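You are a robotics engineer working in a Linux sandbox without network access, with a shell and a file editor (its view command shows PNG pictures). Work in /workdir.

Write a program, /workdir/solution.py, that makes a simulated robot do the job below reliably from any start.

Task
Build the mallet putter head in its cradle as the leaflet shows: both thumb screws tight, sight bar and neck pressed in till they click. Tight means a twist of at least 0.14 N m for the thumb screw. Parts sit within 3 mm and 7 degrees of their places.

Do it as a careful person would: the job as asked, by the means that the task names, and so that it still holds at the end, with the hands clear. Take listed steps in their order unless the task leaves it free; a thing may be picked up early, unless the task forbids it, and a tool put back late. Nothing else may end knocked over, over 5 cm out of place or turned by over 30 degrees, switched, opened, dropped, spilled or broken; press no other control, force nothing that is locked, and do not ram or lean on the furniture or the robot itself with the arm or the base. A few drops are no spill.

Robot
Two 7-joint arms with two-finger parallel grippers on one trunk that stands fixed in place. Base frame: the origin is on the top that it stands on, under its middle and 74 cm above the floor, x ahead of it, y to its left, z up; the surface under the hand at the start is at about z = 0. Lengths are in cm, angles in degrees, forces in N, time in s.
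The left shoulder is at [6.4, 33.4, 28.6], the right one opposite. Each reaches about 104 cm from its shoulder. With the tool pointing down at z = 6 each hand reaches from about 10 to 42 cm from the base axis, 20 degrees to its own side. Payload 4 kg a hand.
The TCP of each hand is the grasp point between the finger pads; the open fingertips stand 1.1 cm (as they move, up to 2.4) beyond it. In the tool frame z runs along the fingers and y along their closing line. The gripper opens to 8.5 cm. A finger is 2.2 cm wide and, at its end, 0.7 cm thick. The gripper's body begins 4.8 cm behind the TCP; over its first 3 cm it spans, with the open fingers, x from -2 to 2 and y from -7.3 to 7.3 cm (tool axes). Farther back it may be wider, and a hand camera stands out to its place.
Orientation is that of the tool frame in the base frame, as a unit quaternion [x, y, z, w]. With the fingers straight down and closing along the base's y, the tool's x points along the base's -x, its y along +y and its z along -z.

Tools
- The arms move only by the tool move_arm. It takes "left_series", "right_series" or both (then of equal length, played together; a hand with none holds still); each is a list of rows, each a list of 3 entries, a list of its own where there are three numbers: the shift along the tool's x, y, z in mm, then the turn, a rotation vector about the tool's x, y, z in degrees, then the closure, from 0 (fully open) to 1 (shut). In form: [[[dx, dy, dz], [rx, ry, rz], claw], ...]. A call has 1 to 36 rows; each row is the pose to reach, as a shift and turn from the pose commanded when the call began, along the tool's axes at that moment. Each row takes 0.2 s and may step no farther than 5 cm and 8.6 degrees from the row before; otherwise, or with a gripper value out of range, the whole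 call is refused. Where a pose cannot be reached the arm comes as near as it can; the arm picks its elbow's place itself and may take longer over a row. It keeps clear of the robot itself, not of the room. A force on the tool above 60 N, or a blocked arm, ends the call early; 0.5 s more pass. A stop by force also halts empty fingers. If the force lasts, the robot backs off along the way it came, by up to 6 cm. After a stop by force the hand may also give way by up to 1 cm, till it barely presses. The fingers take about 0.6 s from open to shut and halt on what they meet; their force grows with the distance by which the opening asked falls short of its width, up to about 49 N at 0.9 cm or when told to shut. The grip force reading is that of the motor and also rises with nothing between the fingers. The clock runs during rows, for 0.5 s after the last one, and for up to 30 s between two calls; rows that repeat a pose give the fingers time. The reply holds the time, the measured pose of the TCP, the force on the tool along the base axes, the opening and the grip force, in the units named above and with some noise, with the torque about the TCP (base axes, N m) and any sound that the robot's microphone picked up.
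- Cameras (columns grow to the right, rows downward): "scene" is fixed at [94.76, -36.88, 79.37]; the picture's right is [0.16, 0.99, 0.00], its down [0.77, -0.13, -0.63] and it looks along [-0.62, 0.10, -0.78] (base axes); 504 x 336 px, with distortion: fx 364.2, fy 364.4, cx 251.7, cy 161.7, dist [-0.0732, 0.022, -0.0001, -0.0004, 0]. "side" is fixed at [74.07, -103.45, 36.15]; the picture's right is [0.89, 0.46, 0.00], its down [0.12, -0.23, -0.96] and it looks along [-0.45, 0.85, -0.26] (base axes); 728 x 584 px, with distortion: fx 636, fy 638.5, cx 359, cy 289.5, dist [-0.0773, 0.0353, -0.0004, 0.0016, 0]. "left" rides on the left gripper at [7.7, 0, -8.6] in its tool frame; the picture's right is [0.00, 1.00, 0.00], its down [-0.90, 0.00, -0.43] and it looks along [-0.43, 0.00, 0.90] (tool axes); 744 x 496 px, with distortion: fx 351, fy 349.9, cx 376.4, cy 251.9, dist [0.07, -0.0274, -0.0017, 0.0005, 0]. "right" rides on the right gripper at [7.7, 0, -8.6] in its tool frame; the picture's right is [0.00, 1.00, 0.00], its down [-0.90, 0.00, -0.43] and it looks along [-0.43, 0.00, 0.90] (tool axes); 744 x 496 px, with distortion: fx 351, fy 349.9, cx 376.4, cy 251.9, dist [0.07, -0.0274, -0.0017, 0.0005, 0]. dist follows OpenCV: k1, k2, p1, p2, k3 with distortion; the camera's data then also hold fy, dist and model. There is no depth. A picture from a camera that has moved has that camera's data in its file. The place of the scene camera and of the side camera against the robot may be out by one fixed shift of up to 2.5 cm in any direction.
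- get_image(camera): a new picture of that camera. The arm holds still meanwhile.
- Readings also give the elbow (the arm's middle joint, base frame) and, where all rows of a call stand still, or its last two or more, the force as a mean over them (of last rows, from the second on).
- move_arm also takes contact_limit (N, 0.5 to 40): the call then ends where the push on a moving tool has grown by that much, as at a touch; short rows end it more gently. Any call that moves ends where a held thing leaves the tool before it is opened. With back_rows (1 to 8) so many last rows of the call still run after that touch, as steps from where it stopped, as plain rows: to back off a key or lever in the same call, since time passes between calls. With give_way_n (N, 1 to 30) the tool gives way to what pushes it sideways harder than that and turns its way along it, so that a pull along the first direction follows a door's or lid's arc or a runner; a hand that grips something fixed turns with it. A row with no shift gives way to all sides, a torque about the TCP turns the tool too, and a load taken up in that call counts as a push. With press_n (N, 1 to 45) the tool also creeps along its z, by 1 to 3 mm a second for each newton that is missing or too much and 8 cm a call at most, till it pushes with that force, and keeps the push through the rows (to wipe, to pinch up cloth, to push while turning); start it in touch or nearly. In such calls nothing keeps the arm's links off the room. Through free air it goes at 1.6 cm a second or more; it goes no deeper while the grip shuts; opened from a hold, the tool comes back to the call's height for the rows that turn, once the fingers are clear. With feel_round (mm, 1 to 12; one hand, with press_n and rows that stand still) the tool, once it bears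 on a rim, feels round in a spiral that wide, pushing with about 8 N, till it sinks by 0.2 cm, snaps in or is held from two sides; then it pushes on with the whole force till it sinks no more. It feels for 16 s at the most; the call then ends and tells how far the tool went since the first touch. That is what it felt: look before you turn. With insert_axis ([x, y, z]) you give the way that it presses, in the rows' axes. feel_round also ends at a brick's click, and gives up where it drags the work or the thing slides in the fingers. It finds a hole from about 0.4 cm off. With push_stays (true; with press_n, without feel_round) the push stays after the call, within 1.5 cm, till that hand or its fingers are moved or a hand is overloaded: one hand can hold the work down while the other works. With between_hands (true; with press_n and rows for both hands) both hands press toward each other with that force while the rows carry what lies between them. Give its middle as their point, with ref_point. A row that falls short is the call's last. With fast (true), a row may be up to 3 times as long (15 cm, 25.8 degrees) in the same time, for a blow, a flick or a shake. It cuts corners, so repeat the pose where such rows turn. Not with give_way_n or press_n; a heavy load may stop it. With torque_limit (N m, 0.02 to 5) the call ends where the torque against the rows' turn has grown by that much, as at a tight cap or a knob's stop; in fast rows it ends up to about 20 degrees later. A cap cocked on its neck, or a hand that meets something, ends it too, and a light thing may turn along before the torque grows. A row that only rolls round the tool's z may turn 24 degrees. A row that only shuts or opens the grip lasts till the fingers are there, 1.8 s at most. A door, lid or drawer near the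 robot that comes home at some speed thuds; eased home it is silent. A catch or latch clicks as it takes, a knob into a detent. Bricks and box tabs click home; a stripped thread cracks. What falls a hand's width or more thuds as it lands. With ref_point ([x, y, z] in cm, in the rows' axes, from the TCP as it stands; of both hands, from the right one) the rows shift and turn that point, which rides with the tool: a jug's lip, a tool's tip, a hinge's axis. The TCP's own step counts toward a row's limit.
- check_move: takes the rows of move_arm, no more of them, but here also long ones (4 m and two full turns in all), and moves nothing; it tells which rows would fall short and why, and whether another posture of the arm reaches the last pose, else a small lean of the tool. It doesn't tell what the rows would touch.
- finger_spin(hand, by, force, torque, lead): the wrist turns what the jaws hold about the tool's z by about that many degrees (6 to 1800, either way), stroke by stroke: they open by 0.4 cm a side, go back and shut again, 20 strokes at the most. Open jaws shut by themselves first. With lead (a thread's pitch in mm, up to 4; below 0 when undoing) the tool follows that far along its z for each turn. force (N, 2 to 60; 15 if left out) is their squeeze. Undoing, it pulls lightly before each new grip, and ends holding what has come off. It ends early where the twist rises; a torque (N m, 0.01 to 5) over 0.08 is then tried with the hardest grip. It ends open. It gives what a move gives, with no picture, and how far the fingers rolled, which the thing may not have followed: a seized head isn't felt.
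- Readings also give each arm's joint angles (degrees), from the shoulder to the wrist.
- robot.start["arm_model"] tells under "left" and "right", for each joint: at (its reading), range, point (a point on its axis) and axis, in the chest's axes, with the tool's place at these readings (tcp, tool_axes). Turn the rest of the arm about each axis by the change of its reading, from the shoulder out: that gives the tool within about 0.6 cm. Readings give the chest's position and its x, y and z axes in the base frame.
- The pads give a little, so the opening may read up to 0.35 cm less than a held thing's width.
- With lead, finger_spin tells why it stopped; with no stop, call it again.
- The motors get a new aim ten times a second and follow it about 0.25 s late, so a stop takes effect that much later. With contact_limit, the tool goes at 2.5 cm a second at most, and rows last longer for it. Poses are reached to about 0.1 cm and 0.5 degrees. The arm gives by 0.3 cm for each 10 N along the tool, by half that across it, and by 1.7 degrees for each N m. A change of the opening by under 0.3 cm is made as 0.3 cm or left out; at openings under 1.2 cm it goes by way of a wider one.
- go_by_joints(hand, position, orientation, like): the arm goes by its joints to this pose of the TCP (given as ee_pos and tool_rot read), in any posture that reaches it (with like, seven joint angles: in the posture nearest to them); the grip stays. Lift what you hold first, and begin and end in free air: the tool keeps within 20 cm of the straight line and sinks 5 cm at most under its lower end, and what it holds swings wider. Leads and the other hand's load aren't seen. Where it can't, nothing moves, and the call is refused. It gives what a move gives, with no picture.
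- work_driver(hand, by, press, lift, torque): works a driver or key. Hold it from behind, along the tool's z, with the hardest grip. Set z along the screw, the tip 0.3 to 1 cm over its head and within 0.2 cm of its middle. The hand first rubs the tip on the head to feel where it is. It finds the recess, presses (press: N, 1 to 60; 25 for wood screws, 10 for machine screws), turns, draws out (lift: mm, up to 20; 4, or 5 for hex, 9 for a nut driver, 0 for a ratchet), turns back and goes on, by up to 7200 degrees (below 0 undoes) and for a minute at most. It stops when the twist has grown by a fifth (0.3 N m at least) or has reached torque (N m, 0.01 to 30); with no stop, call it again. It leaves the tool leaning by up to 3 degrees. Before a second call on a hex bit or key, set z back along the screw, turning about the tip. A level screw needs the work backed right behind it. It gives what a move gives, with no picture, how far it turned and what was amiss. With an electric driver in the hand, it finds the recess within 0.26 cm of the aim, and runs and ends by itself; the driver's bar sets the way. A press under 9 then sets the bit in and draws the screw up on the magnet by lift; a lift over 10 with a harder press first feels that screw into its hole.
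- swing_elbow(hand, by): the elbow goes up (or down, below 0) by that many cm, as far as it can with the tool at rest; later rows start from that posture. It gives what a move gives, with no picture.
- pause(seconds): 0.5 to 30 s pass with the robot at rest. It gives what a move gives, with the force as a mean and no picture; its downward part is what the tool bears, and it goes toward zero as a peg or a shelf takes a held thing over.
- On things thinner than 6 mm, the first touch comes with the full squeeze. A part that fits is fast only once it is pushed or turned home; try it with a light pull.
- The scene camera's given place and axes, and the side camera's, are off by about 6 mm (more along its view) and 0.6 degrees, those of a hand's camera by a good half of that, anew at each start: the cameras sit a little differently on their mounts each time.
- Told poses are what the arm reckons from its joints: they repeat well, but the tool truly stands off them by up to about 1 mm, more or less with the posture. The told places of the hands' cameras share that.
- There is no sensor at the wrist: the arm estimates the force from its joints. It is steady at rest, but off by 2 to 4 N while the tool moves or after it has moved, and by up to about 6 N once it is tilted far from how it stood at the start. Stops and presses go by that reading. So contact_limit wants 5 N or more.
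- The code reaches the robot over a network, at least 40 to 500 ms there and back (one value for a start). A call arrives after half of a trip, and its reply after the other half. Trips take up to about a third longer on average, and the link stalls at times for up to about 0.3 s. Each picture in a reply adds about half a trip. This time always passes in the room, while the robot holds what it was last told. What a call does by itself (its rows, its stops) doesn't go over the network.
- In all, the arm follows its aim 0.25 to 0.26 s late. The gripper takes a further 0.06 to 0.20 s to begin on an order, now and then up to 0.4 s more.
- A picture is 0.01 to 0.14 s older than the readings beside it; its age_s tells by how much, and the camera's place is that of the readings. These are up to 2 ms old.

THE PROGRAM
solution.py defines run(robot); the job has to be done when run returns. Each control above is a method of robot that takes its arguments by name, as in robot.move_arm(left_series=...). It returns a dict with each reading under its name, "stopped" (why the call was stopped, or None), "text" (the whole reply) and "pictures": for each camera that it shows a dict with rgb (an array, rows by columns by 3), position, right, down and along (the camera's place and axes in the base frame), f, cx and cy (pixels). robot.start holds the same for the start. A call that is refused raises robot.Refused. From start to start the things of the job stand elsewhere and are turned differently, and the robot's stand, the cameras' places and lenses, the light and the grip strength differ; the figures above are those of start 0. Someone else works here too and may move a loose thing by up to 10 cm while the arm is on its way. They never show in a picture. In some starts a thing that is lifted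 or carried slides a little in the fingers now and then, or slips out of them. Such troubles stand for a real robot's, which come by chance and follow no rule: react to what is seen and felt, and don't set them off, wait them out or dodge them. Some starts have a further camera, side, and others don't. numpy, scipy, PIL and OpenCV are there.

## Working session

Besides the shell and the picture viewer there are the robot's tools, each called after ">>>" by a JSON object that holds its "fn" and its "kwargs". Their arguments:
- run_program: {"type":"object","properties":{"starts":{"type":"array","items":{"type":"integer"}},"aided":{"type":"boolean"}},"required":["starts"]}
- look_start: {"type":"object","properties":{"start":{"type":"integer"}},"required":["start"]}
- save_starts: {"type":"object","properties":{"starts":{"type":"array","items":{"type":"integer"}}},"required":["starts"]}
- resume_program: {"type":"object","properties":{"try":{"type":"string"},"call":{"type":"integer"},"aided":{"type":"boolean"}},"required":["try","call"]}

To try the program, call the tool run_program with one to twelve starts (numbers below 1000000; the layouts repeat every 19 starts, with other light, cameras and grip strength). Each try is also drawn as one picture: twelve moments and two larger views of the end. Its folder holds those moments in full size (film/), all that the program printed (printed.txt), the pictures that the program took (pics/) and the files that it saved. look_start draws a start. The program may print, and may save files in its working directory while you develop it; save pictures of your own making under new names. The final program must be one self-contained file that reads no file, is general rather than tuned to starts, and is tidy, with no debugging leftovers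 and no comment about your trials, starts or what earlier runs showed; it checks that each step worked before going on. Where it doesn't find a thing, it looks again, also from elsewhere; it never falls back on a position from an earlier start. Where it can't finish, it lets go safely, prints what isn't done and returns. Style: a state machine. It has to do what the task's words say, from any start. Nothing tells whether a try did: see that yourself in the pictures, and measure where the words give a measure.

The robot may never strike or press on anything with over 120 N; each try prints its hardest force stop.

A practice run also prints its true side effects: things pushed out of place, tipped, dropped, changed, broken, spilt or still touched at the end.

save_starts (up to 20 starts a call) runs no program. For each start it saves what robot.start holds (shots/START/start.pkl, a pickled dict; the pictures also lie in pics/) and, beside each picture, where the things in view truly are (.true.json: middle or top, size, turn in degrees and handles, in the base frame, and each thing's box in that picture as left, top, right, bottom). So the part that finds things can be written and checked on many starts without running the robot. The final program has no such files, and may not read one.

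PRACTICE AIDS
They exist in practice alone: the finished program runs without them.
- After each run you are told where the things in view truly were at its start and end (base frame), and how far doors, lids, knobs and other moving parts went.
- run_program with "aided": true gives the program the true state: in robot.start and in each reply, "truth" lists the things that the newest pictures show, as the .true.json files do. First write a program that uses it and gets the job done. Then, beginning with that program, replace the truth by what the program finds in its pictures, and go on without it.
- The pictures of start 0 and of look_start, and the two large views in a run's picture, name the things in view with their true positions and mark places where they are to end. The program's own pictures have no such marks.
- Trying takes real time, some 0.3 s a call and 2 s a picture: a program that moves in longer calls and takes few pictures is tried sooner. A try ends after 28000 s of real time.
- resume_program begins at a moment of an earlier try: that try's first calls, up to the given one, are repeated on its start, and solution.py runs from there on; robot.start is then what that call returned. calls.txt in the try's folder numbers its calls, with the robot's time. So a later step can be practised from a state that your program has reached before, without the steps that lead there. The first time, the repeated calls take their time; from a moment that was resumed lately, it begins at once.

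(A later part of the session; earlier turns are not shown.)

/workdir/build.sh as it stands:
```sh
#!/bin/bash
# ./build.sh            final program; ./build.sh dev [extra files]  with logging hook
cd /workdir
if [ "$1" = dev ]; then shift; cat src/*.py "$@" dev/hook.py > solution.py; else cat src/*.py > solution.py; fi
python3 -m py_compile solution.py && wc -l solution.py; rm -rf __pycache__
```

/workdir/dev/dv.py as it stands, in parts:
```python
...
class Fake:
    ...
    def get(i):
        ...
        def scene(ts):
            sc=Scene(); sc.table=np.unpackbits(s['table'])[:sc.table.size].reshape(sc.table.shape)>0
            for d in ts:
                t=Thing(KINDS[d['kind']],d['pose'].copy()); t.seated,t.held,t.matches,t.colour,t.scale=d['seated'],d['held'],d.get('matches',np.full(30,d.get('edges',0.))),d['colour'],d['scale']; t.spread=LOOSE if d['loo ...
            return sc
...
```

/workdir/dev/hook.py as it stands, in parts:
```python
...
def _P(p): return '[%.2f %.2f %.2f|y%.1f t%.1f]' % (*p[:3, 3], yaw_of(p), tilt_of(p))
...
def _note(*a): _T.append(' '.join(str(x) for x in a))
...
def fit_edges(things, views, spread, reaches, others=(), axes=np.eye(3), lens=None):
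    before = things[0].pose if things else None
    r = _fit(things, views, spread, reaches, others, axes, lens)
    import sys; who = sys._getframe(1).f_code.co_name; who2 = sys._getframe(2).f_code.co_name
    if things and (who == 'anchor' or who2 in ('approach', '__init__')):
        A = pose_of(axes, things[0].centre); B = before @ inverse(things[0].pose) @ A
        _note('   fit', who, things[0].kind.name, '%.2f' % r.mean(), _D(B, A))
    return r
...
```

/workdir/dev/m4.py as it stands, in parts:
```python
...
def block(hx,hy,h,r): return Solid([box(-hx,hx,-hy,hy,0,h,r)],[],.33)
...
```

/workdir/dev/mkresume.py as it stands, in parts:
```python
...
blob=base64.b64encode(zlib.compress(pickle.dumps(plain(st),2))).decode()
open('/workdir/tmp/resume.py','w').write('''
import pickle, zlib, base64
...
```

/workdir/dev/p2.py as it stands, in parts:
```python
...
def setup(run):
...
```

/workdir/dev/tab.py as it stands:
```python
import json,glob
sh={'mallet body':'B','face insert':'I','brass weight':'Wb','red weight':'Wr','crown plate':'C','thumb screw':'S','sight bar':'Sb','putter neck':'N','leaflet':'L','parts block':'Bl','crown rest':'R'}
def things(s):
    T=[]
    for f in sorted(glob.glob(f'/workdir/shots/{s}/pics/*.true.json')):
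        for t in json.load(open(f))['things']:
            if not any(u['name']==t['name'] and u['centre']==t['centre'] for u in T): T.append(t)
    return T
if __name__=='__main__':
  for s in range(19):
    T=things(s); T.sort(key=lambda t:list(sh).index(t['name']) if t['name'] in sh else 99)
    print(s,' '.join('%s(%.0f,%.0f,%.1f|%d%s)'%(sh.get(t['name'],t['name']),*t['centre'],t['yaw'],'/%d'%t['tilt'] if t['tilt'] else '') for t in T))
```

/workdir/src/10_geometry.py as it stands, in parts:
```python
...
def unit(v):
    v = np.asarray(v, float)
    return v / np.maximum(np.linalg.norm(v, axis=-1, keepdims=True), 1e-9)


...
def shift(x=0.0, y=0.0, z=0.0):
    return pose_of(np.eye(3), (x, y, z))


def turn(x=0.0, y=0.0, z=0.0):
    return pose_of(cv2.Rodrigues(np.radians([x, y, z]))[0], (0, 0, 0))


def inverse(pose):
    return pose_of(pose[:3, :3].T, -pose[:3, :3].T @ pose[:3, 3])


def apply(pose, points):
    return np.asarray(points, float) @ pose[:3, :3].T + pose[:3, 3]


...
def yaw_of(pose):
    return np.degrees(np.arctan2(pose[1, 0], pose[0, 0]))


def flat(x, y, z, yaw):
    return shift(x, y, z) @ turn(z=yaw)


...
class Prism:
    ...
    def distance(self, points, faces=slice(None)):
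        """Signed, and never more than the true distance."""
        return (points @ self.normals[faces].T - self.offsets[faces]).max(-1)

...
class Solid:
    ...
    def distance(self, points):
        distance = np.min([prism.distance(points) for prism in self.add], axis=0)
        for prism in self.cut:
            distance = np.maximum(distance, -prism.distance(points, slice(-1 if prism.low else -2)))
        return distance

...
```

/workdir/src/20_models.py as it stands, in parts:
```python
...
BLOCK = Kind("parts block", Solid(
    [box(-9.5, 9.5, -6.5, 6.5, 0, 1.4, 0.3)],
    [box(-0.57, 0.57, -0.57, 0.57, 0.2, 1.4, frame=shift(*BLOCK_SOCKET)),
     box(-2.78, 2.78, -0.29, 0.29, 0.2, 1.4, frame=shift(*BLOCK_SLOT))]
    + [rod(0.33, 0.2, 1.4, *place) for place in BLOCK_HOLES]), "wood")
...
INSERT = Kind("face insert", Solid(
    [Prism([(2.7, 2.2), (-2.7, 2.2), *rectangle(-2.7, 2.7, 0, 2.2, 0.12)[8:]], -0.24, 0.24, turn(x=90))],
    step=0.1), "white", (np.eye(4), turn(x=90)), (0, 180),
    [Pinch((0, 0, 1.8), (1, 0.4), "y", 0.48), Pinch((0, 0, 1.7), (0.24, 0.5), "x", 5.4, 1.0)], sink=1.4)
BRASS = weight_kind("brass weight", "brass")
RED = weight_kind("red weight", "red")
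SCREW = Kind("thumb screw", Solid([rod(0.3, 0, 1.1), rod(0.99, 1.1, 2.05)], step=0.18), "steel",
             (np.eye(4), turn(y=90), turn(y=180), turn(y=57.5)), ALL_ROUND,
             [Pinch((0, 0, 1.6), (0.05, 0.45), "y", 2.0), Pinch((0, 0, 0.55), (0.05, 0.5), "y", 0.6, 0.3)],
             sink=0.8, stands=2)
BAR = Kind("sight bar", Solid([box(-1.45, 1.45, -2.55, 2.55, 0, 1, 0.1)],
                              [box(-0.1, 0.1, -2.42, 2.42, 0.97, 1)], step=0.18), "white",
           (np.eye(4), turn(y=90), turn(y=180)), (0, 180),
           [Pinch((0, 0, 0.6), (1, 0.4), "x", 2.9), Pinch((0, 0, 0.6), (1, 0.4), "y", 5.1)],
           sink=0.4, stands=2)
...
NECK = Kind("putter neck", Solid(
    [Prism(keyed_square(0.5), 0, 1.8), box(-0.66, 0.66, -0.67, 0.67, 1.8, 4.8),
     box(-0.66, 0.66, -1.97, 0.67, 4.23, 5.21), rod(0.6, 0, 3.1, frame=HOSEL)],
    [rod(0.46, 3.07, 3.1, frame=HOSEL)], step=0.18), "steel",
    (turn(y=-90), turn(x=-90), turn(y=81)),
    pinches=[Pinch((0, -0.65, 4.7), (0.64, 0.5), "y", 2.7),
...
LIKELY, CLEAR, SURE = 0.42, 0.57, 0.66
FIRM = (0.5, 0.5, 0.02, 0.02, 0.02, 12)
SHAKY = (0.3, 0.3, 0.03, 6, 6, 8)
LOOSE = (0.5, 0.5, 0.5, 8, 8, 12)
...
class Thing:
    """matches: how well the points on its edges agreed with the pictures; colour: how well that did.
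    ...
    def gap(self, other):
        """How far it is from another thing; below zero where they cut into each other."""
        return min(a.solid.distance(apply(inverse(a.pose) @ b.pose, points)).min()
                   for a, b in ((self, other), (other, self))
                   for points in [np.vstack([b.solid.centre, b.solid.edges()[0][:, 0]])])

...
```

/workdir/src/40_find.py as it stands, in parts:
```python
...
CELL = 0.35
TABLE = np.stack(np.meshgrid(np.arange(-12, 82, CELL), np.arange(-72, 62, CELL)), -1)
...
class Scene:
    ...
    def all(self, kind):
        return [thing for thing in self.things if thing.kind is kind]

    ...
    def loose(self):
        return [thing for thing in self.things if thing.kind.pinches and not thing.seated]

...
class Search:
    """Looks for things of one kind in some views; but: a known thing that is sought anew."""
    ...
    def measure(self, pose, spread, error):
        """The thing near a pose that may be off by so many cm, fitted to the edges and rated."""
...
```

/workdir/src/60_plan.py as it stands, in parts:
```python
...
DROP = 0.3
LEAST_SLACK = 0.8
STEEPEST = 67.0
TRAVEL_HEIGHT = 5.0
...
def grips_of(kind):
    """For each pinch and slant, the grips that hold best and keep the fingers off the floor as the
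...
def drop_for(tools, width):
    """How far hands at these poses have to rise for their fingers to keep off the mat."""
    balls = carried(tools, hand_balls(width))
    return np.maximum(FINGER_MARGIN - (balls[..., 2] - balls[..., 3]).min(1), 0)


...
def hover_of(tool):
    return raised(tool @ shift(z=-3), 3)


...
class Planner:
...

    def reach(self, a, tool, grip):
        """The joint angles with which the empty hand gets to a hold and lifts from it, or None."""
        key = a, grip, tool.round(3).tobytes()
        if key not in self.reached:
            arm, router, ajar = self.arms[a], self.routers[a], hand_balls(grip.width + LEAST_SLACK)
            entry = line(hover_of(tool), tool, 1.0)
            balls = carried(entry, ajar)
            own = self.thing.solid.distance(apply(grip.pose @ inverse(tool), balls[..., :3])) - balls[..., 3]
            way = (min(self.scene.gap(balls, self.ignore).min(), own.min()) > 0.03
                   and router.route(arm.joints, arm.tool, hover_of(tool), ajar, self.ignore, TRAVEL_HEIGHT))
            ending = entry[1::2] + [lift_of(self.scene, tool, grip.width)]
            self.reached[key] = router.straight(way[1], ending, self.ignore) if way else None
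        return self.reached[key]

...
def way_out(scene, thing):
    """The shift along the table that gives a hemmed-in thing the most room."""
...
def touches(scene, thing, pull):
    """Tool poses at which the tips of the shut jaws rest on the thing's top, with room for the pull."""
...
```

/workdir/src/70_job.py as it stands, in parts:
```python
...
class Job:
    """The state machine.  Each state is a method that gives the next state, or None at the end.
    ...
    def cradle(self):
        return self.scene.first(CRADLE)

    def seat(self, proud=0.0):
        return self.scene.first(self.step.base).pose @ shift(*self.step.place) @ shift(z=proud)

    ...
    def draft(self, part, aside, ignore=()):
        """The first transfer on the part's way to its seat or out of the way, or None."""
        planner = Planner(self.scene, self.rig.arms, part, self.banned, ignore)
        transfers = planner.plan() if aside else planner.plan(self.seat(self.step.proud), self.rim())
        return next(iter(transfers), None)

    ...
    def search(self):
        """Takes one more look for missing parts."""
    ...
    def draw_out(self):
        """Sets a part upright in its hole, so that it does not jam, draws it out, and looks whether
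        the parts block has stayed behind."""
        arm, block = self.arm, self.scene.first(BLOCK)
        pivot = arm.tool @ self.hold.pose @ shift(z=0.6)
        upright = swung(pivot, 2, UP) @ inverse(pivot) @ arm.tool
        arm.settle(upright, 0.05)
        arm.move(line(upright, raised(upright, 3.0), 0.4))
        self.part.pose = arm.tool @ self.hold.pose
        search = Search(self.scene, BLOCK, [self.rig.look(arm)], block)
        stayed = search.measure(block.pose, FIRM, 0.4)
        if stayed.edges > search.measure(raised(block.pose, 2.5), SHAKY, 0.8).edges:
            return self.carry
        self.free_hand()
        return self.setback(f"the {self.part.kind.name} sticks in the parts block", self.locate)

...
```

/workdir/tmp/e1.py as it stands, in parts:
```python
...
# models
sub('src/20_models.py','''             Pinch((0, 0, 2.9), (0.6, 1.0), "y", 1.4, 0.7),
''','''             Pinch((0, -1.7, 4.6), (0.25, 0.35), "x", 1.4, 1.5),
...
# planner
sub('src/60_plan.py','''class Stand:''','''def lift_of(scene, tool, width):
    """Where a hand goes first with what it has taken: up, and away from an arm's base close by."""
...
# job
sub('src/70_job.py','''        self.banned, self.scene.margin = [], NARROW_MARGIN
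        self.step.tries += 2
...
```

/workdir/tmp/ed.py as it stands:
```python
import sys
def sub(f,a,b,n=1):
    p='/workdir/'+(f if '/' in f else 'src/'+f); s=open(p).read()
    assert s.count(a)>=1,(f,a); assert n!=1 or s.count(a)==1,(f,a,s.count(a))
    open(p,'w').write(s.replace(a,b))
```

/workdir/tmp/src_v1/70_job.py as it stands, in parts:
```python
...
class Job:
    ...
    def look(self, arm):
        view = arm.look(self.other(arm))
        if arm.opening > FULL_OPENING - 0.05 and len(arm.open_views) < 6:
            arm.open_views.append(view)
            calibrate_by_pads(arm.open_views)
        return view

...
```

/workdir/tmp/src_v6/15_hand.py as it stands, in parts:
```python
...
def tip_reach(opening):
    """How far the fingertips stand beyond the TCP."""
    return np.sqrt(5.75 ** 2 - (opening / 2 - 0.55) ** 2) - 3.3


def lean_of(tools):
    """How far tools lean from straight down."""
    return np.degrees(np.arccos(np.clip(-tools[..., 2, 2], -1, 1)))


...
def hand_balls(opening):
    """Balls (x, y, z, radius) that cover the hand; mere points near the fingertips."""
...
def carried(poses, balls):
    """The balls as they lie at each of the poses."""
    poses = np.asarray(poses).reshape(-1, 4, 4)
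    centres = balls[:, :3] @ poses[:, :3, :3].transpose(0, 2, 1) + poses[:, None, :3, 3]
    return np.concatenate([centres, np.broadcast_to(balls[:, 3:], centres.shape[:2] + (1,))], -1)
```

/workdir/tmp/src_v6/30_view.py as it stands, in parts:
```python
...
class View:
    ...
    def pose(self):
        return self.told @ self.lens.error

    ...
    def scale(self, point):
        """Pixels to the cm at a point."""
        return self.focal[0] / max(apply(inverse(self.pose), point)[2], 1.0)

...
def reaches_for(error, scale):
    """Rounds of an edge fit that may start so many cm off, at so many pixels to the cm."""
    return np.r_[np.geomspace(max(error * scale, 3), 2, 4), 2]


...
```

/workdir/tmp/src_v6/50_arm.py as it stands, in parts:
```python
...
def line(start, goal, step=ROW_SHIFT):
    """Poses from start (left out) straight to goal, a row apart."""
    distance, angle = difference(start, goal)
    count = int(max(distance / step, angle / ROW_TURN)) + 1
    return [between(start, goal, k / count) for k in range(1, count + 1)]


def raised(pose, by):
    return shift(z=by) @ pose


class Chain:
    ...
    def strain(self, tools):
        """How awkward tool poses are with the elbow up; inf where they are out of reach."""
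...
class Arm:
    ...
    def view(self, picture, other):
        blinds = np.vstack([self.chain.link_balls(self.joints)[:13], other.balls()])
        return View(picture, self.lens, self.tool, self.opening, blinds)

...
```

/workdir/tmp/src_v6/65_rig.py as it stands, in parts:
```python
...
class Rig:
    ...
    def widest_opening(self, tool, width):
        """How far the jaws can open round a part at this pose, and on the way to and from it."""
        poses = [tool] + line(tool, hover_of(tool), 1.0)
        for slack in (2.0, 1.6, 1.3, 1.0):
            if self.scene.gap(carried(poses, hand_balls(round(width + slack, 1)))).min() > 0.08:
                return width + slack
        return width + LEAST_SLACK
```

```bash
cd /workdir; export OMP_NUM_THREADS=1 OPENBLAS_NUM_THREADS=1; cat > dev/s1.py <<'E'
"""stable resting directions by steepest descent of the centre's height"""
import sys; sys.path.insert(0,'/workdir/dev')
from dv import *
from scipy.spatial import ConvexHull
np.set_printoptions(legacy='1.25',precision=2,suppress=True)
rng=np.random.default_rng(0)
for kind in (NECK,BAR,INSERT,SCREW,BRASS):
    c=kind.solid.corners; p=rng.uniform(c.min(0),c.max(0),(200000,3)); com=p[kind.solid.distance(p)<0].mean(0)
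    V=c[ConvexHull(c).vertices]-com
    d=unit(rng.normal(size=(3000,3)))
    for step in np.r_[np.full(200,.02),np.geomspace(.02,.001,60)]:
        v=V[np.argmax(d@V.T,1)]; g=v-d*(v*d).sum(1,keepdims=True); d=unit(d-step*unit(g))
    if kind.round: d=np.c_[np.hypot(d[:,0],d[:,1]),0*d[:,0],d[:,2]]
    out=[]
    while len(d):
        near=d@d[0]>.995; out.append((near.sum()/30,-d[near].mean(0))); d=d[~near]
    print(kind.name,'com',com,'rests up',[r[2,:3] for r in kind.rests])
    for s,u in sorted(out,key=lambda o:-o[0]): print('   %.1f%% up'%s,u,'height %.2f'%((-u)@V.T).max())
E
python3 dev/s1.py
cat > dev/p5.py <<'E'
"""a whole plan for each part in each rest at random places near its home or the cradle"""
import sys; sys.path.insert(0,'/workdir/dev')
from p2 import *
from tab import sh
rng=np.random.default_rng(int(sys.argv[1]))
for run in sys.argv[2:]:
    job,f=setup(f'008_start{run}'); sc=job.scene; out=[]; n=0; t0=time.time(); done=set(); dv.print=lambda *a:None
    while job.steps:
        part=next((t for t in sc.loose() if t.kind is job.step.kind),None)
        if part is None: part=Thing(job.step.kind,shift(*job.cradle.centre)); sc.things.append(part)
        home=part.centre
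        for k,rest in enumerate(part.kind.rests if part.kind not in done and part.kind is not RED else ()):
            for _ in range(200):
                a=rng.uniform(0,6.28); xy=(home if rng.random()<.5 else job.cradle.centre)[:2]+rng.uniform(3,13)*np.array([np.cos(a),np.sin(a)])
                part.pose=flat(*xy,0,rng.uniform(0,360))@rest
                cell=((xy-TABLE[0,0])/CELL).astype(int)
                if sc.table[cell[1],cell[0]] and all(part.gap(o)>0.05 for o in sc.things if o is not part) and min(np.linalg.norm(xy-b[:2]) for b in sc.bases+[np.zeros(2)])>5+part.solid.radius: break
            else: continue
            n+=1; res=''; p0=part.pose; g0=min((part.gap(o),sh.get(o.kind.name,o.kind.name)) for o in sc.things if o is not part and (o.seated or not o.kind.pinches)); loose=[o for o in sc.loose() if o is not part]
            for m in (1.5,.3,.3,.3,.3):
                sc.margin=m
                if job.draft(part,False,loose): break
                res+='x'
                if len(res)>1:
                    pull=way_out(sc,part); T=touches(sc,part,pull)
                    if len(T) and any(np.isfinite(arm.chain.strain(T)).any() for arm in job.rig.arms): part.pose=pull@part.pose; res+='d'
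                    else: res+='!'; break
            else: res+='!'
            sc.margin=1.5
            if res: out.append('%s %s r%d (%.0f,%.0f,y%.0f) %s%.1f'%(res,sh[part.kind.name],k,*xy,yaw_of(p0),g0[1],g0[0]))
        done.add(part.kind); part.pose=job.seat(); part.seated=True; job.steps.pop(0)
    print(run,n,'%.0fs'%(time.time()-t0),' | '.join(out),flush=True)
E
(python3 dev/p5.py 1 19 20 21 22 23 24 25 26 27 > tmp/p5a.txt 2>&1 &  python3 dev/p5.py 2 28 29 30 31 32 33 34 35 36 37 > tmp/p5b.txt 2>&1 ; wait) & sleep 500; cat tmp/p5a.txt tmp/p5b.txt
```

```text
putter neck com [ 0.12 -0.52  4.1 ] rests up [array([1., 0., 0.]), array([ 0., -1.,  0.]), array([-0.99,  0.  ,  0.16])]
   34.1% up [ 1. -0. -0.] height 0.78
   15.6% up [-0.    0.94  0.33] height 1.33
   15.1% up [-0. -1. -0.] height 1.19
   10.6% up [-0.97 -0.22  0.07] height 0.95
   9.2% up [-0.95  0.27  0.16] height 1.01
   7.1% up [-0.99  0.    0.13] height 0.92
   4.2% up [-0.93 -0.37  0.02] height 0.99
   1.3% up [-0.97  0.18  0.15] height 0.98
   1.0% up [-0.95 -0.31  0.04] height 0.98
   1.0% up [-0.99 -0.11  0.11] height 0.93
   0.1% up [-0.37 -0.93 -0.  ] height 1.30
   0.1% up [ 0.86 -0.52  0.  ] height 1.28
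   0.1% up [ 0.76 -0.65  0.  ] height 1.37
   0.1% up [-0.19 -0.98  0.  ] height 1.27
   0.1% up [-0.55 -0.83 -0.  ] height 1.29
   0.1% up [-0.96  0.21  0.15] height 0.99
   0.1% up [-0.78 -0.62 -0.  ] height 1.16
   0.1% up [ 0.98 -0.22 -0.  ] height 1.02
   0.0% up [0.87 0.46 0.19] height 1.32
   0.0% up [0.7  0.67 0.26] height 1.48
   0.0% up [0.81 0.55 0.22] height 1.40
   0.0% up [ 0.13 -0.99  0.  ] height 1.28
   0.0% up [-0.7   0.67  0.26] height 1.31
   0.0% up [ 0.46 -0.89 -0.  ] height 1.42
   0.0% up [ 0.94 -0.35  0.  ] height 1.15
sight bar com [-0.  -0.   0.5] rests up [array([0., 0., 1.]), array([-1.,  0.,  0.]), array([-0.,  0., -1.])]
   36.5% up [ 0. -0. -1.] height 0.50
   35.4% up [-0.  0.  1.] height 0.50
   9.0% up [-1.  0.  0.] height 1.45
   8.3% up [ 1. -0.  0.] height 1.45
   2.9% up [-0. -1.  0.] height 2.55
   2.8% up [-0.  1.  0.] height 2.55
   0.4% up [-0.66 -0.   -0.75] height 1.33
   0.3% up [ 0.33  0.   -0.94] height 0.95
   0.3% up [0.33 0.   0.94] height 0.94
   0.2% up [-0.36 -0.   -0.93] height 0.98
   0.2% up [-0.16 -0.   -0.99] height 0.72
   0.2% up [ 0.99  0.   -0.17] height 1.51
   0.2% up [-0.69 -0.    0.72] height 1.36
   0.2% up [ 0.74 -0.   -0.67] height 1.41
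   0.2% up [-0.53  0.   -0.85] height 1.19
   0.2% up [ 0.84 -0.   -0.54] height 1.49
   0.2% up [ 0.98 -0.    0.19] height 1.52
   0.2% up [ 0.91  0.   -0.41] height 1.53
   0.2% up [ 0.66 -0.    0.75] height 1.34
   0.2% up [ 0.77 -0.    0.64] height 1.43
   0.2% up [-0.41 -0.    0.91] height 1.05
   0.2% up [0.51 0.   0.86] height 1.17
   0.1% up [-0.59  0.    0.81] height 1.26
   0.1% up [-0.87 -0.    0.49] height 1.51
   0.1% up [-0.94 -0.   -0.34] height 1.53
   0.1% up [-0.27  0.    0.96] height 0.88
   0.1% up [0.13 0.   0.99] height 0.68
   0.1% up [-0.97 -0.   -0.23] height 1.52
   0.1% up [0.93 0.   0.36] height 1.53
   0.1% up [-0.99 -0.   -0.14] height 1.51
   0.1% up [-0.78  0.    0.62] height 1.45
   0.1% up [-0.18 -0.    0.98] height 0.75
   0.1% up [-0.22 -0.   -0.97] height 0.81
   0.1% up [ 0.62  0.   -0.78] height 1.30
   0.1% up [ 0.46  0.   -0.89] height 1.11
   0.1% up [ 0.45 -0.    0.9 ] height 1.10
   0.1% up [-0.85 -0.   -0.53] height 1.50
   0.1% up [-0.96 -0.    0.28] height 1.53
   0.1% up [ 0.11  0.   -0.99] height 0.65
   0.0% up [ 0.85 -0.    0.53] height 1.50
   0.0% up [ 0.23 -0.   -0.97] height 0.83
   0.0% up [-0.46 -0.   -0.89] height 1.11
   0.0% up [-0.92  0.    0.39] height 1.53
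face insert com [-0.   0.   1.1] rests up [array([0., 0., 1.]), array([0., 1., 0.])]
   36.7% up [-0. -1. -0.] height 0.24
   36.4% up [-0.  1. -0.] height 0.24
   5.7% up [ 0. -0.  1.] height 1.10
   5.5% up [ 0.  0. -1.] height 1.10
   1.2% up [1. 0. 0.] height 2.70
   1.2% up [-1. -0.  0.] height 2.70
   0.7% up [ 0.   -0.41 -0.91] height 1.10
   0.6% up [0.   0.98 0.19] height 0.45
   0.6% up [-0.    0.87 -0.5 ] height 0.76
   0.6% up [ 0.   -0.48  0.88] height 1.08
   0.6% up [ 0.   -0.96 -0.29] height 0.55
   0.6% up [0.   0.83 0.55] height 0.81
   0.5% up [-0.   -0.65  0.76] height 0.99
   0.5% up [-0.   -0.21  0.98] height 1.12
   0.5% up [0.   0.94 0.34] height 0.61
   0.5% up [-0.    0.49  0.87] height 1.07
   0.5% up [ 0.    0.99 -0.15] height 0.41
   0.5% up [-0.   -0.86 -0.5 ] height 0.76
   0.4% up [-0.   -0.92  0.39] height 0.65
   0.4% up [-0.   -0.97  0.25] height 0.51
   0.4% up [ 0.   -0.99 -0.15] height 0.40
   0.4% up [-0.    0.51 -0.86] height 1.07
   0.4% up [ 0.   -0.75 -0.65] height 0.90
   0.4% up [ 0.   -0.62 -0.78] height 1.01
   0.3% up [ 0.   -0.82  0.57] height 0.82
   0.3% up [ 0.   -0.18 -0.98] height 1.12
   0.3% up [-0.    0.96 -0.28] height 0.54
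   0.3% up [ 0.   -0.56 -0.83] height 1.05
   0.3% up [-0.    0.29  0.96] height 1.12
   0.3% up [-0.   -0.99  0.15] height 0.40
   0.2% up [ 0.    0.42 -0.91] height 1.10
   0.2% up [ 0.    0.77 -0.63] height 0.88
   0.2% up [0.   0.14 0.99] height 1.12
   0.2% up [-0.    0.92 -0.4 ] height 0.66
   0.2% up [-0.    0.65 -0.76] height 0.99
   0.2% up [0.   0.69 0.72] height 0.96
   0.2% up [ 0.   -0.74  0.67] height 0.91
   0.2% up [-0.    0.29 -0.95] height 1.12
   0.2% up [ 0.   -0.34  0.94] height 1.12
   0.1% up [ 0.    0.16 -0.99] height 1.12
   0.1% up [-0.    0.9   0.43] height 0.69
   0.1% up [-0.    0.72 -0.69] height 0.93
   0.1% up [0.   0.62 0.79] height 1.02
   0.1% up [-0.   -0.92 -0.4 ] height 0.66
   0.0% up [ 0.   -0.3  -0.95] height 1.12
thumb screw com [-0.    0.    1.48] rests up [array([0., 0., 1.]), array([-1.,  0.,  0.]), array([-0.,  0., -1.]), array([-0.84,  0.  ,  0.54])]
   42.6% up [-1. -0. -0.] height 0.99
   31.4% up [-0.85 -0.    0.53] height 1.04
   25.3% up [-0. -0. -1.] height 0.57
   0.8% up [-0. -0.  1.] height 1.48
brass weight com [-0.  -0.   0.9] rests up [array([0., 0., 1.]), array([-1.,  0.,  0.]), array([-0.,  0., -1.])]
   80.8% up [-1. -0.  0.] height 0.90
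   14.3% up [-0. -0.  1.] height 0.90
   4.9% up [-0. -0. -1.] height 1.25
19 17 67s xxdxdxdxd! N r1 (33,-36,y-155) cradle3.2
20 17 50s x I r1 (14,1,y165) cradle1.5 | x S r3 (43,-18,y-67) L2.1 | xxdxdxdxd! N r1 (5,-21,y-165) Bl10.1
21 17 42s xxdxd I r1 (28,-31,y98) cradle0.2 | xxdxdxdxd! N r1 (38,-27,y138) cradle0.5
22 17 46s xxd I r1 (22,-19,y58) cradle0.1 | xxd S r1 (38,-2,y-15) cradle0.4 | xxdxdxdxd! N r1 (5,-13,y104) cradle13.2
23 17 60s x I r1 (51,-23,y-114) L1.6 | x Wb r1 (29,6,y-173) L0.1 | xxdxdxdxd! N r1 (19,-39,y-21) cradle12.9
24 17 50s xxdxdxdxd! N r1 (60,-24,y119) Bl3.3
Traceback (most recent call last):
  File "/workdir/dev/p5.py", line 7, in <module>
    job,f=setup(f'008_start{run}'); sc=job.scene; out=[]; n=0; t0=time.time(); done=set(); dv.print=lambda *a:None
          ~~~~~^^^^^^^^^^^^^^^^^^^
  File "/workdir/dev/p2.py", line 7, in setup
    log=loadlog(run); vs=replay_views(run)
  File "/workdir/dev/dv.py", line 73, in loadlog
    log=rawlog(run)
  File "/workdir/dev/dv.py", line 71, in rawlog
    def rawlog(run): return pickle.loads(b''.join(open(f,'rb').read() for f in sorted(glob.glob(glob.glob(f'/workdir/runs/{run}*/')[0]+'log.pk*'))))
                                                                                                ~~~~~~~~~~~~~~~~~~~~~~~~~~~~~~~~~~~^^^
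IndexError: list index out of range
Traceback (most recent call last):
  File "/workdir/dev/p5.py", line 7, in <module>
    job,f=setup(f'008_start{run}'); sc=job.scene; out=[]; n=0; t0=time.time(); done=set(); dv.print=lambda *a:None
          ~~~~~^^^^^^^^^^^^^^^^^^^
  File "/workdir/dev/p2.py", line 7, in setup
    log=loadlog(run); vs=replay_views(run)
  File "/workdir/dev/dv.py", line 73, in loadlog
    log=rawlog(run)
  File "/workdir/dev/dv.py", line 71, in rawlog
    def rawlog(run): return pickle.loads(b''.join(open(f,'rb').read() for f in sorted(glob.glob(glob.glob(f'/workdir/runs/{run}*/')[0]+'log.pk*'))))
                                                                                                ~~~~~~~~~~~~~~~~~~~~~~~~~~~~~~~~~~~^^^
IndexError: list index out of range
```

```bash
cd /workdir; export OMP_NUM_THREADS=1 OPENBLAS_NUM_THREADS=1; ls -d runs/008* | tr '\n' ' '; cat > dev/r3.py <<'E'
import sys,time; sys.path.insert(0,'/workdir/dev')
from p2 import *
np.set_printoptions(legacy='1.25',linewidth=200,precision=2,suppress=True)
for g in grips_of(NECK)[::2]:
    if abs(g.pose[0,1])<.9: continue
    ajar=hand_balls(g.width+LEAST_SLACK); o=[]
    for r in NECK.rests[1:2]+NECK.rests[3:4]+[shift(z=-1.8)]:
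        t=r@g.pose
        if lean_of(t)>67: o.append('-'.ljust(26)); continue
        b=carried(line(hover_of(t),t,1.0),ajar); own=(NECK.solid.distance(apply(inverse(r),b[...,:3]))-b[...,3]).min()
        o.append(('lean %2.0f drop %.2f own %.2f'%(lean_of(t),drop_for(t,g.width)[0],own)).ljust(26))
    print('c%.1f'%g.cost,apply(g.pose,(0,0,tip_reach(g.width))),*o)
E
python3 dev/r3.py
```

```text
runs/008_start19 runs/008_start20 runs/008_start21 runs/008_start22 runs/008_start23 runs/008_start24 runs/008_start26 runs/008_start27 runs/008_start30 runs/008_start31 c3.1 [-0.   -0.25  4.82] lean 45 drop 0.00 own 0.36 -                         
c2.8 [-0.   -0.03  4.95] lean 30 drop 0.00 own 0.32 -                         
c2.3 [0.   0.26 4.67] lean 15 drop 0.00 own 0.36 -                         
c1.8 [0.   0.55 4.5 ] lean  0 drop 0.00 own 0.32 -                         
c2.5 [0.   0.23 4.02] lean 15 drop 0.00 own 0.39 -                         
c3.0 [-0.   -0.01  3.58] lean 30 drop 0.00 own 0.33 lean 60 drop 1.72 own -0.27
c2.4 [0.   0.5  3.95] -                          lean  0 drop 0.00 own 0.14
c1.2 [-0.   -0.27  3.49] -                          lean 15 drop 0.00 own -0.06
c1.2 [-0.   -0.62  3.42] -                          lean 30 drop 0.00 own 0.11
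c1.2 [-0.   -0.88  3.62] -                          lean 45 drop 0.00 own 0.22
c1.2 [-0.   -1.04  3.9 ] -                          lean 60 drop 0.00 own 0.29
c1.6 [ 0.   -1.13  5.17] lean 45 drop 0.00 own 0.36 -                         
c1.6 [ 0.   -1.14  4.92] lean 30 drop 0.00 own 0.31 -                         
c1.6 [ 0.   -0.73  4.65] lean 15 drop 0.00 own 0.32 -                         
c1.6 [ 0.   -1.05  4.5 ] lean  0 drop 0.00 own 0.34 -                         
c1.6 [ 0.   -1.1   4.34] lean 15 drop 0.00 own 0.34 -                         
c1.6 [ 0.   -1.1   4.14] lean 30 drop 0.00 own 0.37 lean 60 drop 1.16 own -0.02
c1.6 [ 0.   -1.35  3.82] lean 45 drop 0.00 own 0.35 lean 45 drop 0.00 own -0.10
c1.7 [ 0.   -1.65  3.71] lean 60 drop 0.00 own 0.31 lean 30 drop 0.00 own -0.16
c2.8 [-0.   -2.34  3.91] -                          lean 15 drop 0.00 own -0.07
c2.7 [ 0.   -1.66  3.5 ] -                          lean 45 drop 0.00 own -0.11
c1.8 [-0.   -2.1   3.79] -                          lean 60 drop 0.00 own -0.17
```

```bash
cd /workdir; export OMP_NUM_THREADS=1 OPENBLAS_NUM_THREADS=1; python3 - <<'E'
import sys; sys.path.insert(0,'/workdir/tmp')
from ed import sub
sub('src/20_models.py','(turn(y=-90), turn(x=-90), turn(y=81)),','(turn(y=-90), turn(x=-90), turn(y=81), turn(x=70.7)),')
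sub('src/60_plan.py','''    def reach(self, a, tool, grip):''','''    def can_enter(self, tool, grip, slack):
        """Whether jaws that are so much wider than the thing get round it, and off it again."""
        balls = carried(line(hover_of(tool), tool, 1.0), hand_balls(grip.width + slack))
        own = self.thing.solid.distance(apply(grip.pose @ inverse(tool), balls[..., :3])) - balls[..., 3]
        return min(self.scene.gap(balls, self.ignore).min(), own.min()) > 0.03 * slack / LEAST_SLACK

    def reach(self, a, tool, grip):''')
sub('src/60_plan.py','''            entry = line(hover_of(tool), tool, 1.0)
            balls = carried(entry, ajar)
            own = self.thing.solid.distance(apply(grip.pose @ inverse(tool), balls[..., :3])) - balls[..., 3]
            way = (min(self.scene.gap(balls, self.ignore).min(), own.min()) > 0.03
''','''            way = (any(self.can_enter(tool, grip, slack) for slack in (LEAST_SLACK, MOST_SLACK))
''')
sub('src/60_plan.py','ending = entry[1::2] + [','ending = line(hover_of(tool), tool, 2.0) + [')
sub('src/60_plan.py','LEAST_SLACK = 0.8\n','LEAST_SLACK, MOST_SLACK = 0.8, 2.0\n')
sub('src/65_rig.py','(2.0, 1.6, 1.3, 1.0)','(MOST_SLACK, 1.6, 1.3, 1.0)')
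sub('src/65_rig.py','.min() > 0.08:','.min() > 0.07:')
E
(python3 dev/p5.py 1 19 20 21 22 23  > tmp/p5a.txt 2>&1 &  python3 dev/p5.py 2 24 26 27 30 31 > tmp/p5b.txt 2>&1 ; wait); cat tmp/p5a.txt tmp/p5b.txt
```

```text
19 18 56s 
20 18 37s x I r1 (14,1,y165) cradle1.5 | x S r3 (43,-18,y-67) L2.1
21 18 31s xxdxd I r1 (28,-31,y98) cradle0.2
22 18 31s xxd I r1 (22,-19,y58) cradle0.1 | xxd S r1 (38,-2,y-15) cradle0.4
23 18 39s x I r1 (51,-23,y-114) L1.6 | x Wb r1 (29,6,y-173) L0.1
24 18 52s x S r1 (27,5,y132) L1.0
26 18 33s xxd S r3 (13,-37,y-100) cradle9.6
27 18 30s 
30 18 34s xxd Wb r1 (39,-30,y34) cradle0.2
31 18 40s xxd S r1 (48,-40,y-32) L1.1
```

```bash
cd /workdir; ./build.sh dev tmp/resume.py
```

```text
2624 solution.py
```

>>> {"fn": "resume_program", "kwargs": {"try": "014_start68", "call": 481, "aided": true}}

```text
start 68: the program ran to its end; ended at 962 s after 164 calls; force stops 0; side effects: none; picture: runs/017_start68/film.png
truly, at the start (base frame, cm): mallet body middle [27.9, -6.9, 1.3], turned 105.0 degrees; face insert middle [51.2, -31.9, 1.3], turned -37.0 degrees; brass weight middle [41.5, -27.4, 1.9], turned 118.0 degrees; brass weight middle [41.4, -45.2, 1.1], turned -26.0 degrees; red weight middle [44.8, -18.7, 1.1], turned -157.0 degrees; red weight middle [24.5, -24.8, 1.1], turned 109.0 degrees; crown plate middle [6.5, -15.5, 0.4], turned 146.0 degrees; thumb screw middle [25.8, -31.6, 1.0], turned 174.0 degrees; thumb screw middle [62.3, -19.7, 1.0], turned 102.0 degrees; sight bar middle [28.1, -39.0, 0.5], turned -138.0 degrees; putter neck middle [40.0, -51.7, 1.1], turned -173.0 degrees; leaflet middle [49.1, 3.8, 13.3], turned -46.0 degrees; parts block middle [52.8, -38.1, 0.7], turned -37.0 degrees
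truly, at the end (base frame, cm): mallet body middle [35.7, -20.9, 2.1], turned -45.0 degrees; face insert middle [32.4, -24.2, 2.3], turned -45.0 degrees; brass weight middle [37.4, -25.0, 2.3], turned 121.0 degrees; brass weight middle [31.5, -19.3, 2.3], turned -31.0 degrees; red weight middle [39.9, -21.1, 2.3], turned -163.0 degrees; red weight middle [35.5, -16.7, 2.3], turned 113.0 degrees; crown plate middle [36.0, -20.6, 3.0], turned -45.0 degrees; thumb screw middle [33.7, -18.2, 3.3], turned 170.0 degrees; thumb screw middle [38.4, -22.8, 3.3], turned 99.0 degrees; sight bar middle [36.0, -20.6, 3.1], turned 135.0 degrees; putter neck middle [35.7, -27.1, 5.6], turned -46.0 degrees; leaflet middle [49.1, 3.8, 13.3], turned -46.0 degrees; ferrules carton middle [33.2, 40.3, 2.8], turned -48.0 degrees; crown rest middle [13.0, 5.2, 0.5], turned -45.0 degrees; parts block middle [52.6, -38.1, 0.7], turned -37.0 degrees; lead tape carton middle [21.9, 50.2, 2.8], turned -41.0 degrees
1 setbacks: the putter neck sticks in the parts block 
 The putter head is built.
calls 164 real 195 s, of which robot 171 s
```

```bash
cd /workdir; export OMP_NUM_THREADS=1 OPENBLAS_NUM_THREADS=1; grep -v "fit anchor" runs/017_start68/trace.txt | cut -c1-150 | head -70; python3 dev/mkresume.py 014_start65 715 | tail -1; cat > tmp/nostand.py <<'E'
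_do=Job.draw_out; _n=[0]; _sw=swung
def draw_out(self):
    global swung
    _n[0]+=1
    if _n[0]==1: swung=lambda p,a,t: p
    _m=Search.measure
    def m(s,p,sp,e):
        globals()['swung']=_sw
        r=_m(s,p,sp,e); _note('   block %.2f'%r.edges,_P(r.pose)); return r
    Search.measure=m
    try: return _do(self)
    finally: swung=_sw; Search.measure=_m
Job.draw_out=draw_out
E
./build.sh dev tmp/resume.py tmp/nostand.py
```

```text
SURVEY t=747
CHOOSE t=747
LOCATE t=747
   #5 pic
   #10 pic
    putter neck [45.33 -31.21 0.68|y130.1 t90.0] 0.69/0.90 s18 
PLAN t=769
    right w1.4 seat=False cost 13.3 n3 pick [36. -2.  4. -0. -0. 42.] place [  39.  -24.    4.    0.    0. -111.] [38.72 -52.51 0.67|y-45.0 t90.0]
APPROACH t=769
   #18 pic
PICK t=781
   #19 move_arm {'contact_limit': 15} z6.29 F [0.8, -0.1, 0.3] o 3.4  
   #20 move_arm {'contact_limit': 10} z4.14 F [0.4, 0.1, 1.5] o 3.4  
   #25 pic
   fit fit putter neck 0.39 (-0.09 -0.01 -0.01|+0.3 -0.3 -1.3)
CARRY t=790
ALIGN t=797
   #32 pic
   follow n116 firm 45.4 slid 45.4 (+0.00 +0.00 +0.00|+0.0 +0.0 +0.0)
    place z 4.16
LOWER t=797
   #33 move_arm {'contact_limit': 10} z4.49 F [0.8, 1.4, -0.3] o 1.48  
   #37 move_arm {'contact_limit': 8} z4.13 F [0.3, 1.3, 0.9] o 1.48  
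RELEASE t=802
CHOOSE t=805
LOCATE t=805
   #44 pic
   #49 swing_elbow {'hand': 'right', 'by': 30} z11.29 F [-0.4, -2.2, -0.2] o 8.53  
   #50 pic
    putter neck [38.81 -52.63 0.67|y-43.4 t90.0] 0.78/0.94 s18 
PLAN t=822
    right w1.4 seat=False cost 8.2 n2 pick [ 52.   0.   4. -33.  31.  46.] place [ 45. -33.   6.  45.  -3.  86.] [58.64 -37.68 0.22|y-37.1 t0.0]
APPROACH t=822
   #58 pic
PICK t=834
   #59 move_arm {'contact_limit': 15} z5.56 F [-0.6, 0.9, 1.2] o 3.4  
   #60 move_arm {'contact_limit': 10} z3.74 F [-1.7, 0.0, 0.8] o 3.4  
   #65 pic
   fit fit putter neck 0.58 (+0.02 -0.00 -0.01|+0.1 -0.4 +0.1)
CARRY t=843
ALIGN t=847
   #70 pic
   follow n87 firm 56.9 slid 56.1 (-0.00 +0.00 +0.00|+0.0 +0.0 +0.0)
    place z 5.73
LOWER t=847
   #71 move_arm {'contact_limit': 10} z7.36 F [-0.5, 0.5, -0.9] o 1.4  
   #75 move_arm {'contact_limit': 8} z5.73 F [0.4, -0.2, 2.7] o 1.4  
RELEASE t=854
CHOOSE t=856
LOCATE t=856
   #80 pic
   #85 swing_elbow {'hand': 'right', 'by': 30} z14.09 F [0.0, 0.6, -0.3] o 8.53  
   #86 pic
    putter neck [58.71 -37.79 0.23|y-35.6 t1.7] 0.58/0.78 s18 
PLAN t=868
    right w2.7 seat=True cost 0.1 n1 pick [ 52.  -6.   6.   0.  -2. -30.] place [ 30.  12.   8.   0.  -0. -56.] [35.94 -26.27 1.79|y-44.2 t0.1]
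APPROACH t=868
   #94 pic
PICK t=877
   #95 move_arm {'contact_limit': 15} z8.53 F [0.3, 0.9, -0.2] o 4.68  
   #96 move_arm {'contact_limit': 10} z6.40 F [-1.8, 0.5, 0.2] o 4.68  
   #101 pic
   fit fit putter neck 0.67 (-0.05 -0.02 -0.01|+0.3 +0.1 +0.3)
DRAW_OUT t=886
   #104 pic
   #105 move_arm {'contact_limit': 8} z6.42 F [-0.3, -0.3, 1.1] o 2.72 STOP stopped in row 9 (right hand): the force on the tool changed by as much as
>> neck pressed in: the putter neck sticks in the parts block
LOCATE t=894
   #110 swing_elbow {'hand': 'right', 'by': 30} z14.13 F [0.1, -0.6, 0.7] o 8.53  
   #111 pic
 brass weight into the right front pocket: the brass weight slipped out of the fingers
2637 solution.py
```

>>> {"fn": "resume_program", "kwargs": {"try": "014_start65", "call": 715, "aided": true}}

```text
start 65: the program ran to its end; ended at 1535 s after 128 calls; force stops 0; side effects: none; picture: runs/018_start65/film.png
truly, at the start (base frame, cm): mallet body middle [20.5, 10.5, 1.3], turned -79.0 degrees; face insert middle [32.3, -30.2, 1.3], turned -91.0 degrees; brass weight middle [19.9, -1.7, 1.1], turned 109.0 degrees; brass weight middle [22.4, -18.1, 0.9], turned -118.0 degrees; red weight middle [22.4, -13.8, 0.9], turned 176.0 degrees; red weight middle [21.3, -8.6, 0.9], turned 68.0 degrees; crown plate middle [34.6, 22.8, 1.2], turned 73.0 degrees; thumb screw middle [32.3, 1.8, 1.0], turned -88.0 degrees; thumb screw middle [9.0, -25.9, 1.0], turned 41.0 degrees; sight bar middle [15.4, -21.7, 0.5], turned -143.0 degrees; putter neck middle [43.1, -27.7, 1.1], turned 136.0 degrees; leaflet middle [58.5, -11.8, 13.3], turned -84.0 degrees; parts block middle [28.2, -35.2, 0.7], turned -91.0 degrees; crown rest middle [39.5, 21.1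, 0.5], turned -108.0 degrees; ferrules carton middle [72.0, 35.0, 2.8], turned -93.0 degrees; masking tape middle [70.0, -53.0, 1.3], turned -90.0 degrees
truly, at the end (base frame, cm): mallet body middle [30.5, -10.0, 2.1], turned -90.0 degrees; face insert middle [25.8, -10.1, 2.3], turned -90.0 degrees; brass weight middle [28.6, -6.0, 2.3], turned 110.0 degrees; brass weight middle [28.8, -14.2, 2.3], turned -24.0 degrees; red weight middle [33.3, -13.1, 2.3], turned 71.0 degrees; red weight middle [33.2, -6.9, 2.3], turned -83.0 degrees; crown plate middle [30.9, -10.1, 3.0], turned -90.0 degrees; thumb screw middle [31.0, -6.7, 3.3], turned -168.0 degrees; thumb screw middle [31.0, -13.3, 3.3], turned 26.0 degrees; sight bar middle [30.9, -10.0, 3.1], turned 91.0 degrees; putter neck middle [26.2, -14.5, 5.6], turned -90.0 degrees; parts block middle [28.3, -35.1, 0.7], turned -91.0 degrees; crown rest middle [39.5, 20.8, 0.5], turned -108.0 degrees
2 setbacks: the putter neck sticks in the parts block | the putter neck slipped out of the fingers 
 The putter head is built.
calls 128 real 176 s, of which robot 157 s
```

```bash
cd /workdir; grep -v "fit anchor" runs/018_start65/trace.txt | cut -c1-150 | head -60
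```

```text
SURVEY t=1325
CHOOSE t=1325
LOCATE t=1325
   #3 pic
   #8 pic
    putter neck [32.18 -39.79 0.27|y92.9 t7.9] 0.63/0.70 s17 
PLAN t=1341
    right w2.7 seat=True cost 0.6 n1 pick [ 32. -11.   6.  -3.   8. -76.] place [28. 43.  8.  0. -0. 48.] [26.84 -14.09 1.78|y-89.3 t0.1]
APPROACH t=1341
   #16 pic
PICK t=1353
   #17 move_arm {'contact_limit': 15} z8.37 F [-0.4, 1.4, 0.0] o 4.67  
   #18 move_arm {'contact_limit': 10} z6.36 F [-0.2, 1.8, 1.0] o 4.67  
   #23 pic
   fit fit putter neck 0.61 (+0.04 -0.01 +0.00|+0.6 -0.2 -0.3)
DRAW_OUT t=1363
   #25 pic
   block 0.00 [28.36 -35.06 0.00|y-90.7 t0.0]
   block 0.00 [28.36 -35.06 2.50|y-90.7 t0.0]
   #26 move_arm {'contact_limit': 8} z6.45 F [-0.5, 1.5, 0.9] o 2.73 STOP stopped in row 8 (right hand): the force on the tool changed by as much as w
>> neck pressed in: the putter neck sticks in the parts block
LOCATE t=1372
   #31 pic
   #36 pic
    putter neck [32.27 -39.71 0.26|y90.1 t6.2] 0.69/0.83 s18 
PLAN t=1385
    right w2.7 seat=True cost 0.8 n1 pick [ 32. -12.   6.  -2.   6. 102.] place [  28.   43.    8.    0.   -0. -132.] [26.84 -14.09 1.78|y-89.3 t0.1]
APPROACH t=1385
   #44 pic
PICK t=1398
   #45 move_arm {'contact_limit': 15} z8.42 F [-0.8, 1.1, 0.7] o 4.75  
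   #46 move_arm {'contact_limit': 10} z6.36 F [-0.1, 0.9, 1.0] o 4.75  
   #51 pic
   fit fit putter neck 0.65 (-0.00 +0.01 -0.01|-0.1 -0.2 -0.2)
DRAW_OUT t=1408
   #56 pic
   block 0.83 [28.29 -35.09 -0.00|y-90.7 t0.0]
   block 0.23 [28.13 -34.91 2.51|y-92.6 t3.6]
CARRY t=1414
   #58 move_arm {} z11.22 F [-1.3, 0.8, 0.9] o 0.0 STOP stopped in row 7 (right hand): the held thing left the tool; the commanded pose is now the mea
LOST t=1417
>> neck pressed in: the putter neck slipped out of the fingers
CHOOSE t=1419
SEARCH t=1419
   #62 pic
CHOOSE t=1421
LOCATE t=1421
   #67 pic
   #72 swing_elbow {'hand': 'right', 'by': 30} z11.27 F [-1.5, 0.0, 0.4] o 8.48  
   #73 pic
    putter neck [33.64 -35.20 2.27|y139.2 t93.8] 0.72/0.90 s17 LOOSE
PLAN t=1444
    right w2.7 seat=True cost 7.8 n1 pick [  51.    5.    3.   -5.   36. -147.] place [ 51.  67.   7. -24.  55.  24.] [26.84 -14.09 1.78|y-89.3 t0.1]
APPROACH t=1444
   #83 pic
PICK t=1462
   #84 move_arm {'contact_limit': 15} z4.88 F [0.3, 1.7, -1.3] o 3.51  
   #85 move_arm {'contact_limit': 10} z3.14 F [-0.3, 1.4, -0.9] o 3.51  
   #87 pic
   fit fit putter neck 0.68 (+0.03 -0.03 +0.00|-0.6 -0.4 -0.5)
```

```bash
cd /workdir; python3 - <<'E'
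import sys; sys.path.insert(0,'/workdir/tmp')
from ed import sub
sub('src/70_job.py','''        search = Search(self.scene, BLOCK, [self.rig.look(arm)], block)
        stayed = search.measure(block.pose, FIRM, 0.4)
        if stayed.edges > search.measure(raised(block.pose, 2.5), SHAKY, 0.8).edges:
            return self.carry
''','''        view = self.rig.look(arm)
        reaches = reaches_for(0.5, view.scale(self.part.centre))
        stayed, came = (fit_edges([Thing(BLOCK, pose)], [view], spread, reaches, [self.part]).mean()
                        for pose, spread in ((block.pose, FIRM), (raised(block.pose, 2.5), LOOSE)))
        if stayed > min(came, CLEAR):
            return self.carry
''')
E
cat > tmp/nostand.py <<'E'
_do=Job.draw_out; _n=[0]; _sw=swung
def draw_out(self):
    global swung
    _n[0]+=1
    if _n[0]==1: swung=lambda p,a,t: (globals().__setitem__('swung',_sw),p)[1]
    return _do(self)
Job.draw_out=draw_out
MOST_TRIES=3
E
sed -i "s/if things and (who == 'anchor' or/if things and (who == 'anchor' or who2 == 'draw_out' or/" dev/hook.py; ./build.sh dev tmp/resume.py tmp/nostand.py; ls runs/018_start65/pics | head -12
```

```text
2634 solution.py
775_right.json
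775_right.png
778_right.json
778_right.png
784_right.json
784_right.png
792_right.json
792_right.png
799_right.json
799_right.png
801_right.json
801_right.png
```

>>> {"fn": "resume_program", "kwargs": {"try": "014_start65", "call": 715, "aided": true}}

```text
start 65: the program ran to its end; ended at 1417 s after 56 calls; force stops 0; side effects: none; picture: runs/019_start65/film.png
truly, at the start (base frame, cm): mallet body middle [20.5, 10.5, 1.3], turned -79.0 degrees; face insert middle [32.3, -30.2, 1.3], turned -91.0 degrees; brass weight middle [19.9, -1.7, 1.1], turned 109.0 degrees; brass weight middle [22.4, -18.1, 0.9], turned -118.0 degrees; red weight middle [22.4, -13.8, 0.9], turned 176.0 degrees; red weight middle [21.3, -8.6, 0.9], turned 68.0 degrees; crown plate middle [34.6, 22.8, 1.2], turned 73.0 degrees; thumb screw middle [32.3, 1.8, 1.0], turned -88.0 degrees; thumb screw middle [9.0, -25.9, 1.0], turned 41.0 degrees; sight bar middle [15.4, -21.7, 0.5], turned -143.0 degrees; putter neck middle [43.1, -27.7, 1.1], turned 136.0 degrees; leaflet middle [58.5, -11.8, 13.3], turned -84.0 degrees; parts block middle [28.2, -35.2, 0.7], turned -91.0 degrees; crown rest middle [39.5, 21.1, 0.5], turned -108.0 degrees; ferrules carton middle [72.0, 35.0, 2.8], turned -93.0 degrees; masking tape middle [70.0, -53.0, 1.3], turned -90.0 degrees
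truly, at the end (base frame, cm): mallet body middle [30.5, -10.0, 2.1], turned -89.0 degrees; face insert middle [25.8, -10.1, 2.3], turned -89.0 degrees; brass weight middle [28.6, -6.0, 2.3], turned 110.0 degrees; brass weight middle [28.8, -14.2, 2.3], turned -24.0 degrees; red weight middle [33.4, -13.1, 2.3], turned 71.0 degrees; red weight middle [33.3, -6.9, 2.3], turned -83.0 degrees; crown plate middle [30.9, -10.0, 3.0], turned -90.0 degrees; thumb screw middle [31.0, -6.7, 3.3], turned -168.0 degrees; thumb screw middle [31.0, -13.3, 3.3], turned 26.0 degrees; sight bar middle [30.9, -10.0, 3.1], turned 91.0 degrees; putter neck middle [26.2, -14.5, 5.6], turned -90.0 degrees; parts block middle [28.4, -35.1, 0.7], turned -90.0 degrees; crown rest middle [39.5, 20.8, 0.5], turned -108.0 degrees
0 setbacks:  
 The putter head is built.
calls 56 real 80 s, of which robot 70 s
```

```bash
cd /workdir; grep -A6 DRAW_OUT runs/019_start65/trace.txt | cut -c1-150
```

```text
DRAW_OUT t=1363
   #24 pic
   fit <genexpr> parts block 0.86 (+0.03 +0.02 -0.01|-0.0 +0.0 +0.0)
   fit <genexpr> parts block 0.44 (+0.05 -0.33 -0.07|+2.6 +0.8 +0.1)
CARRY t=1367
ALIGN t=1376
   #30 pic
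```

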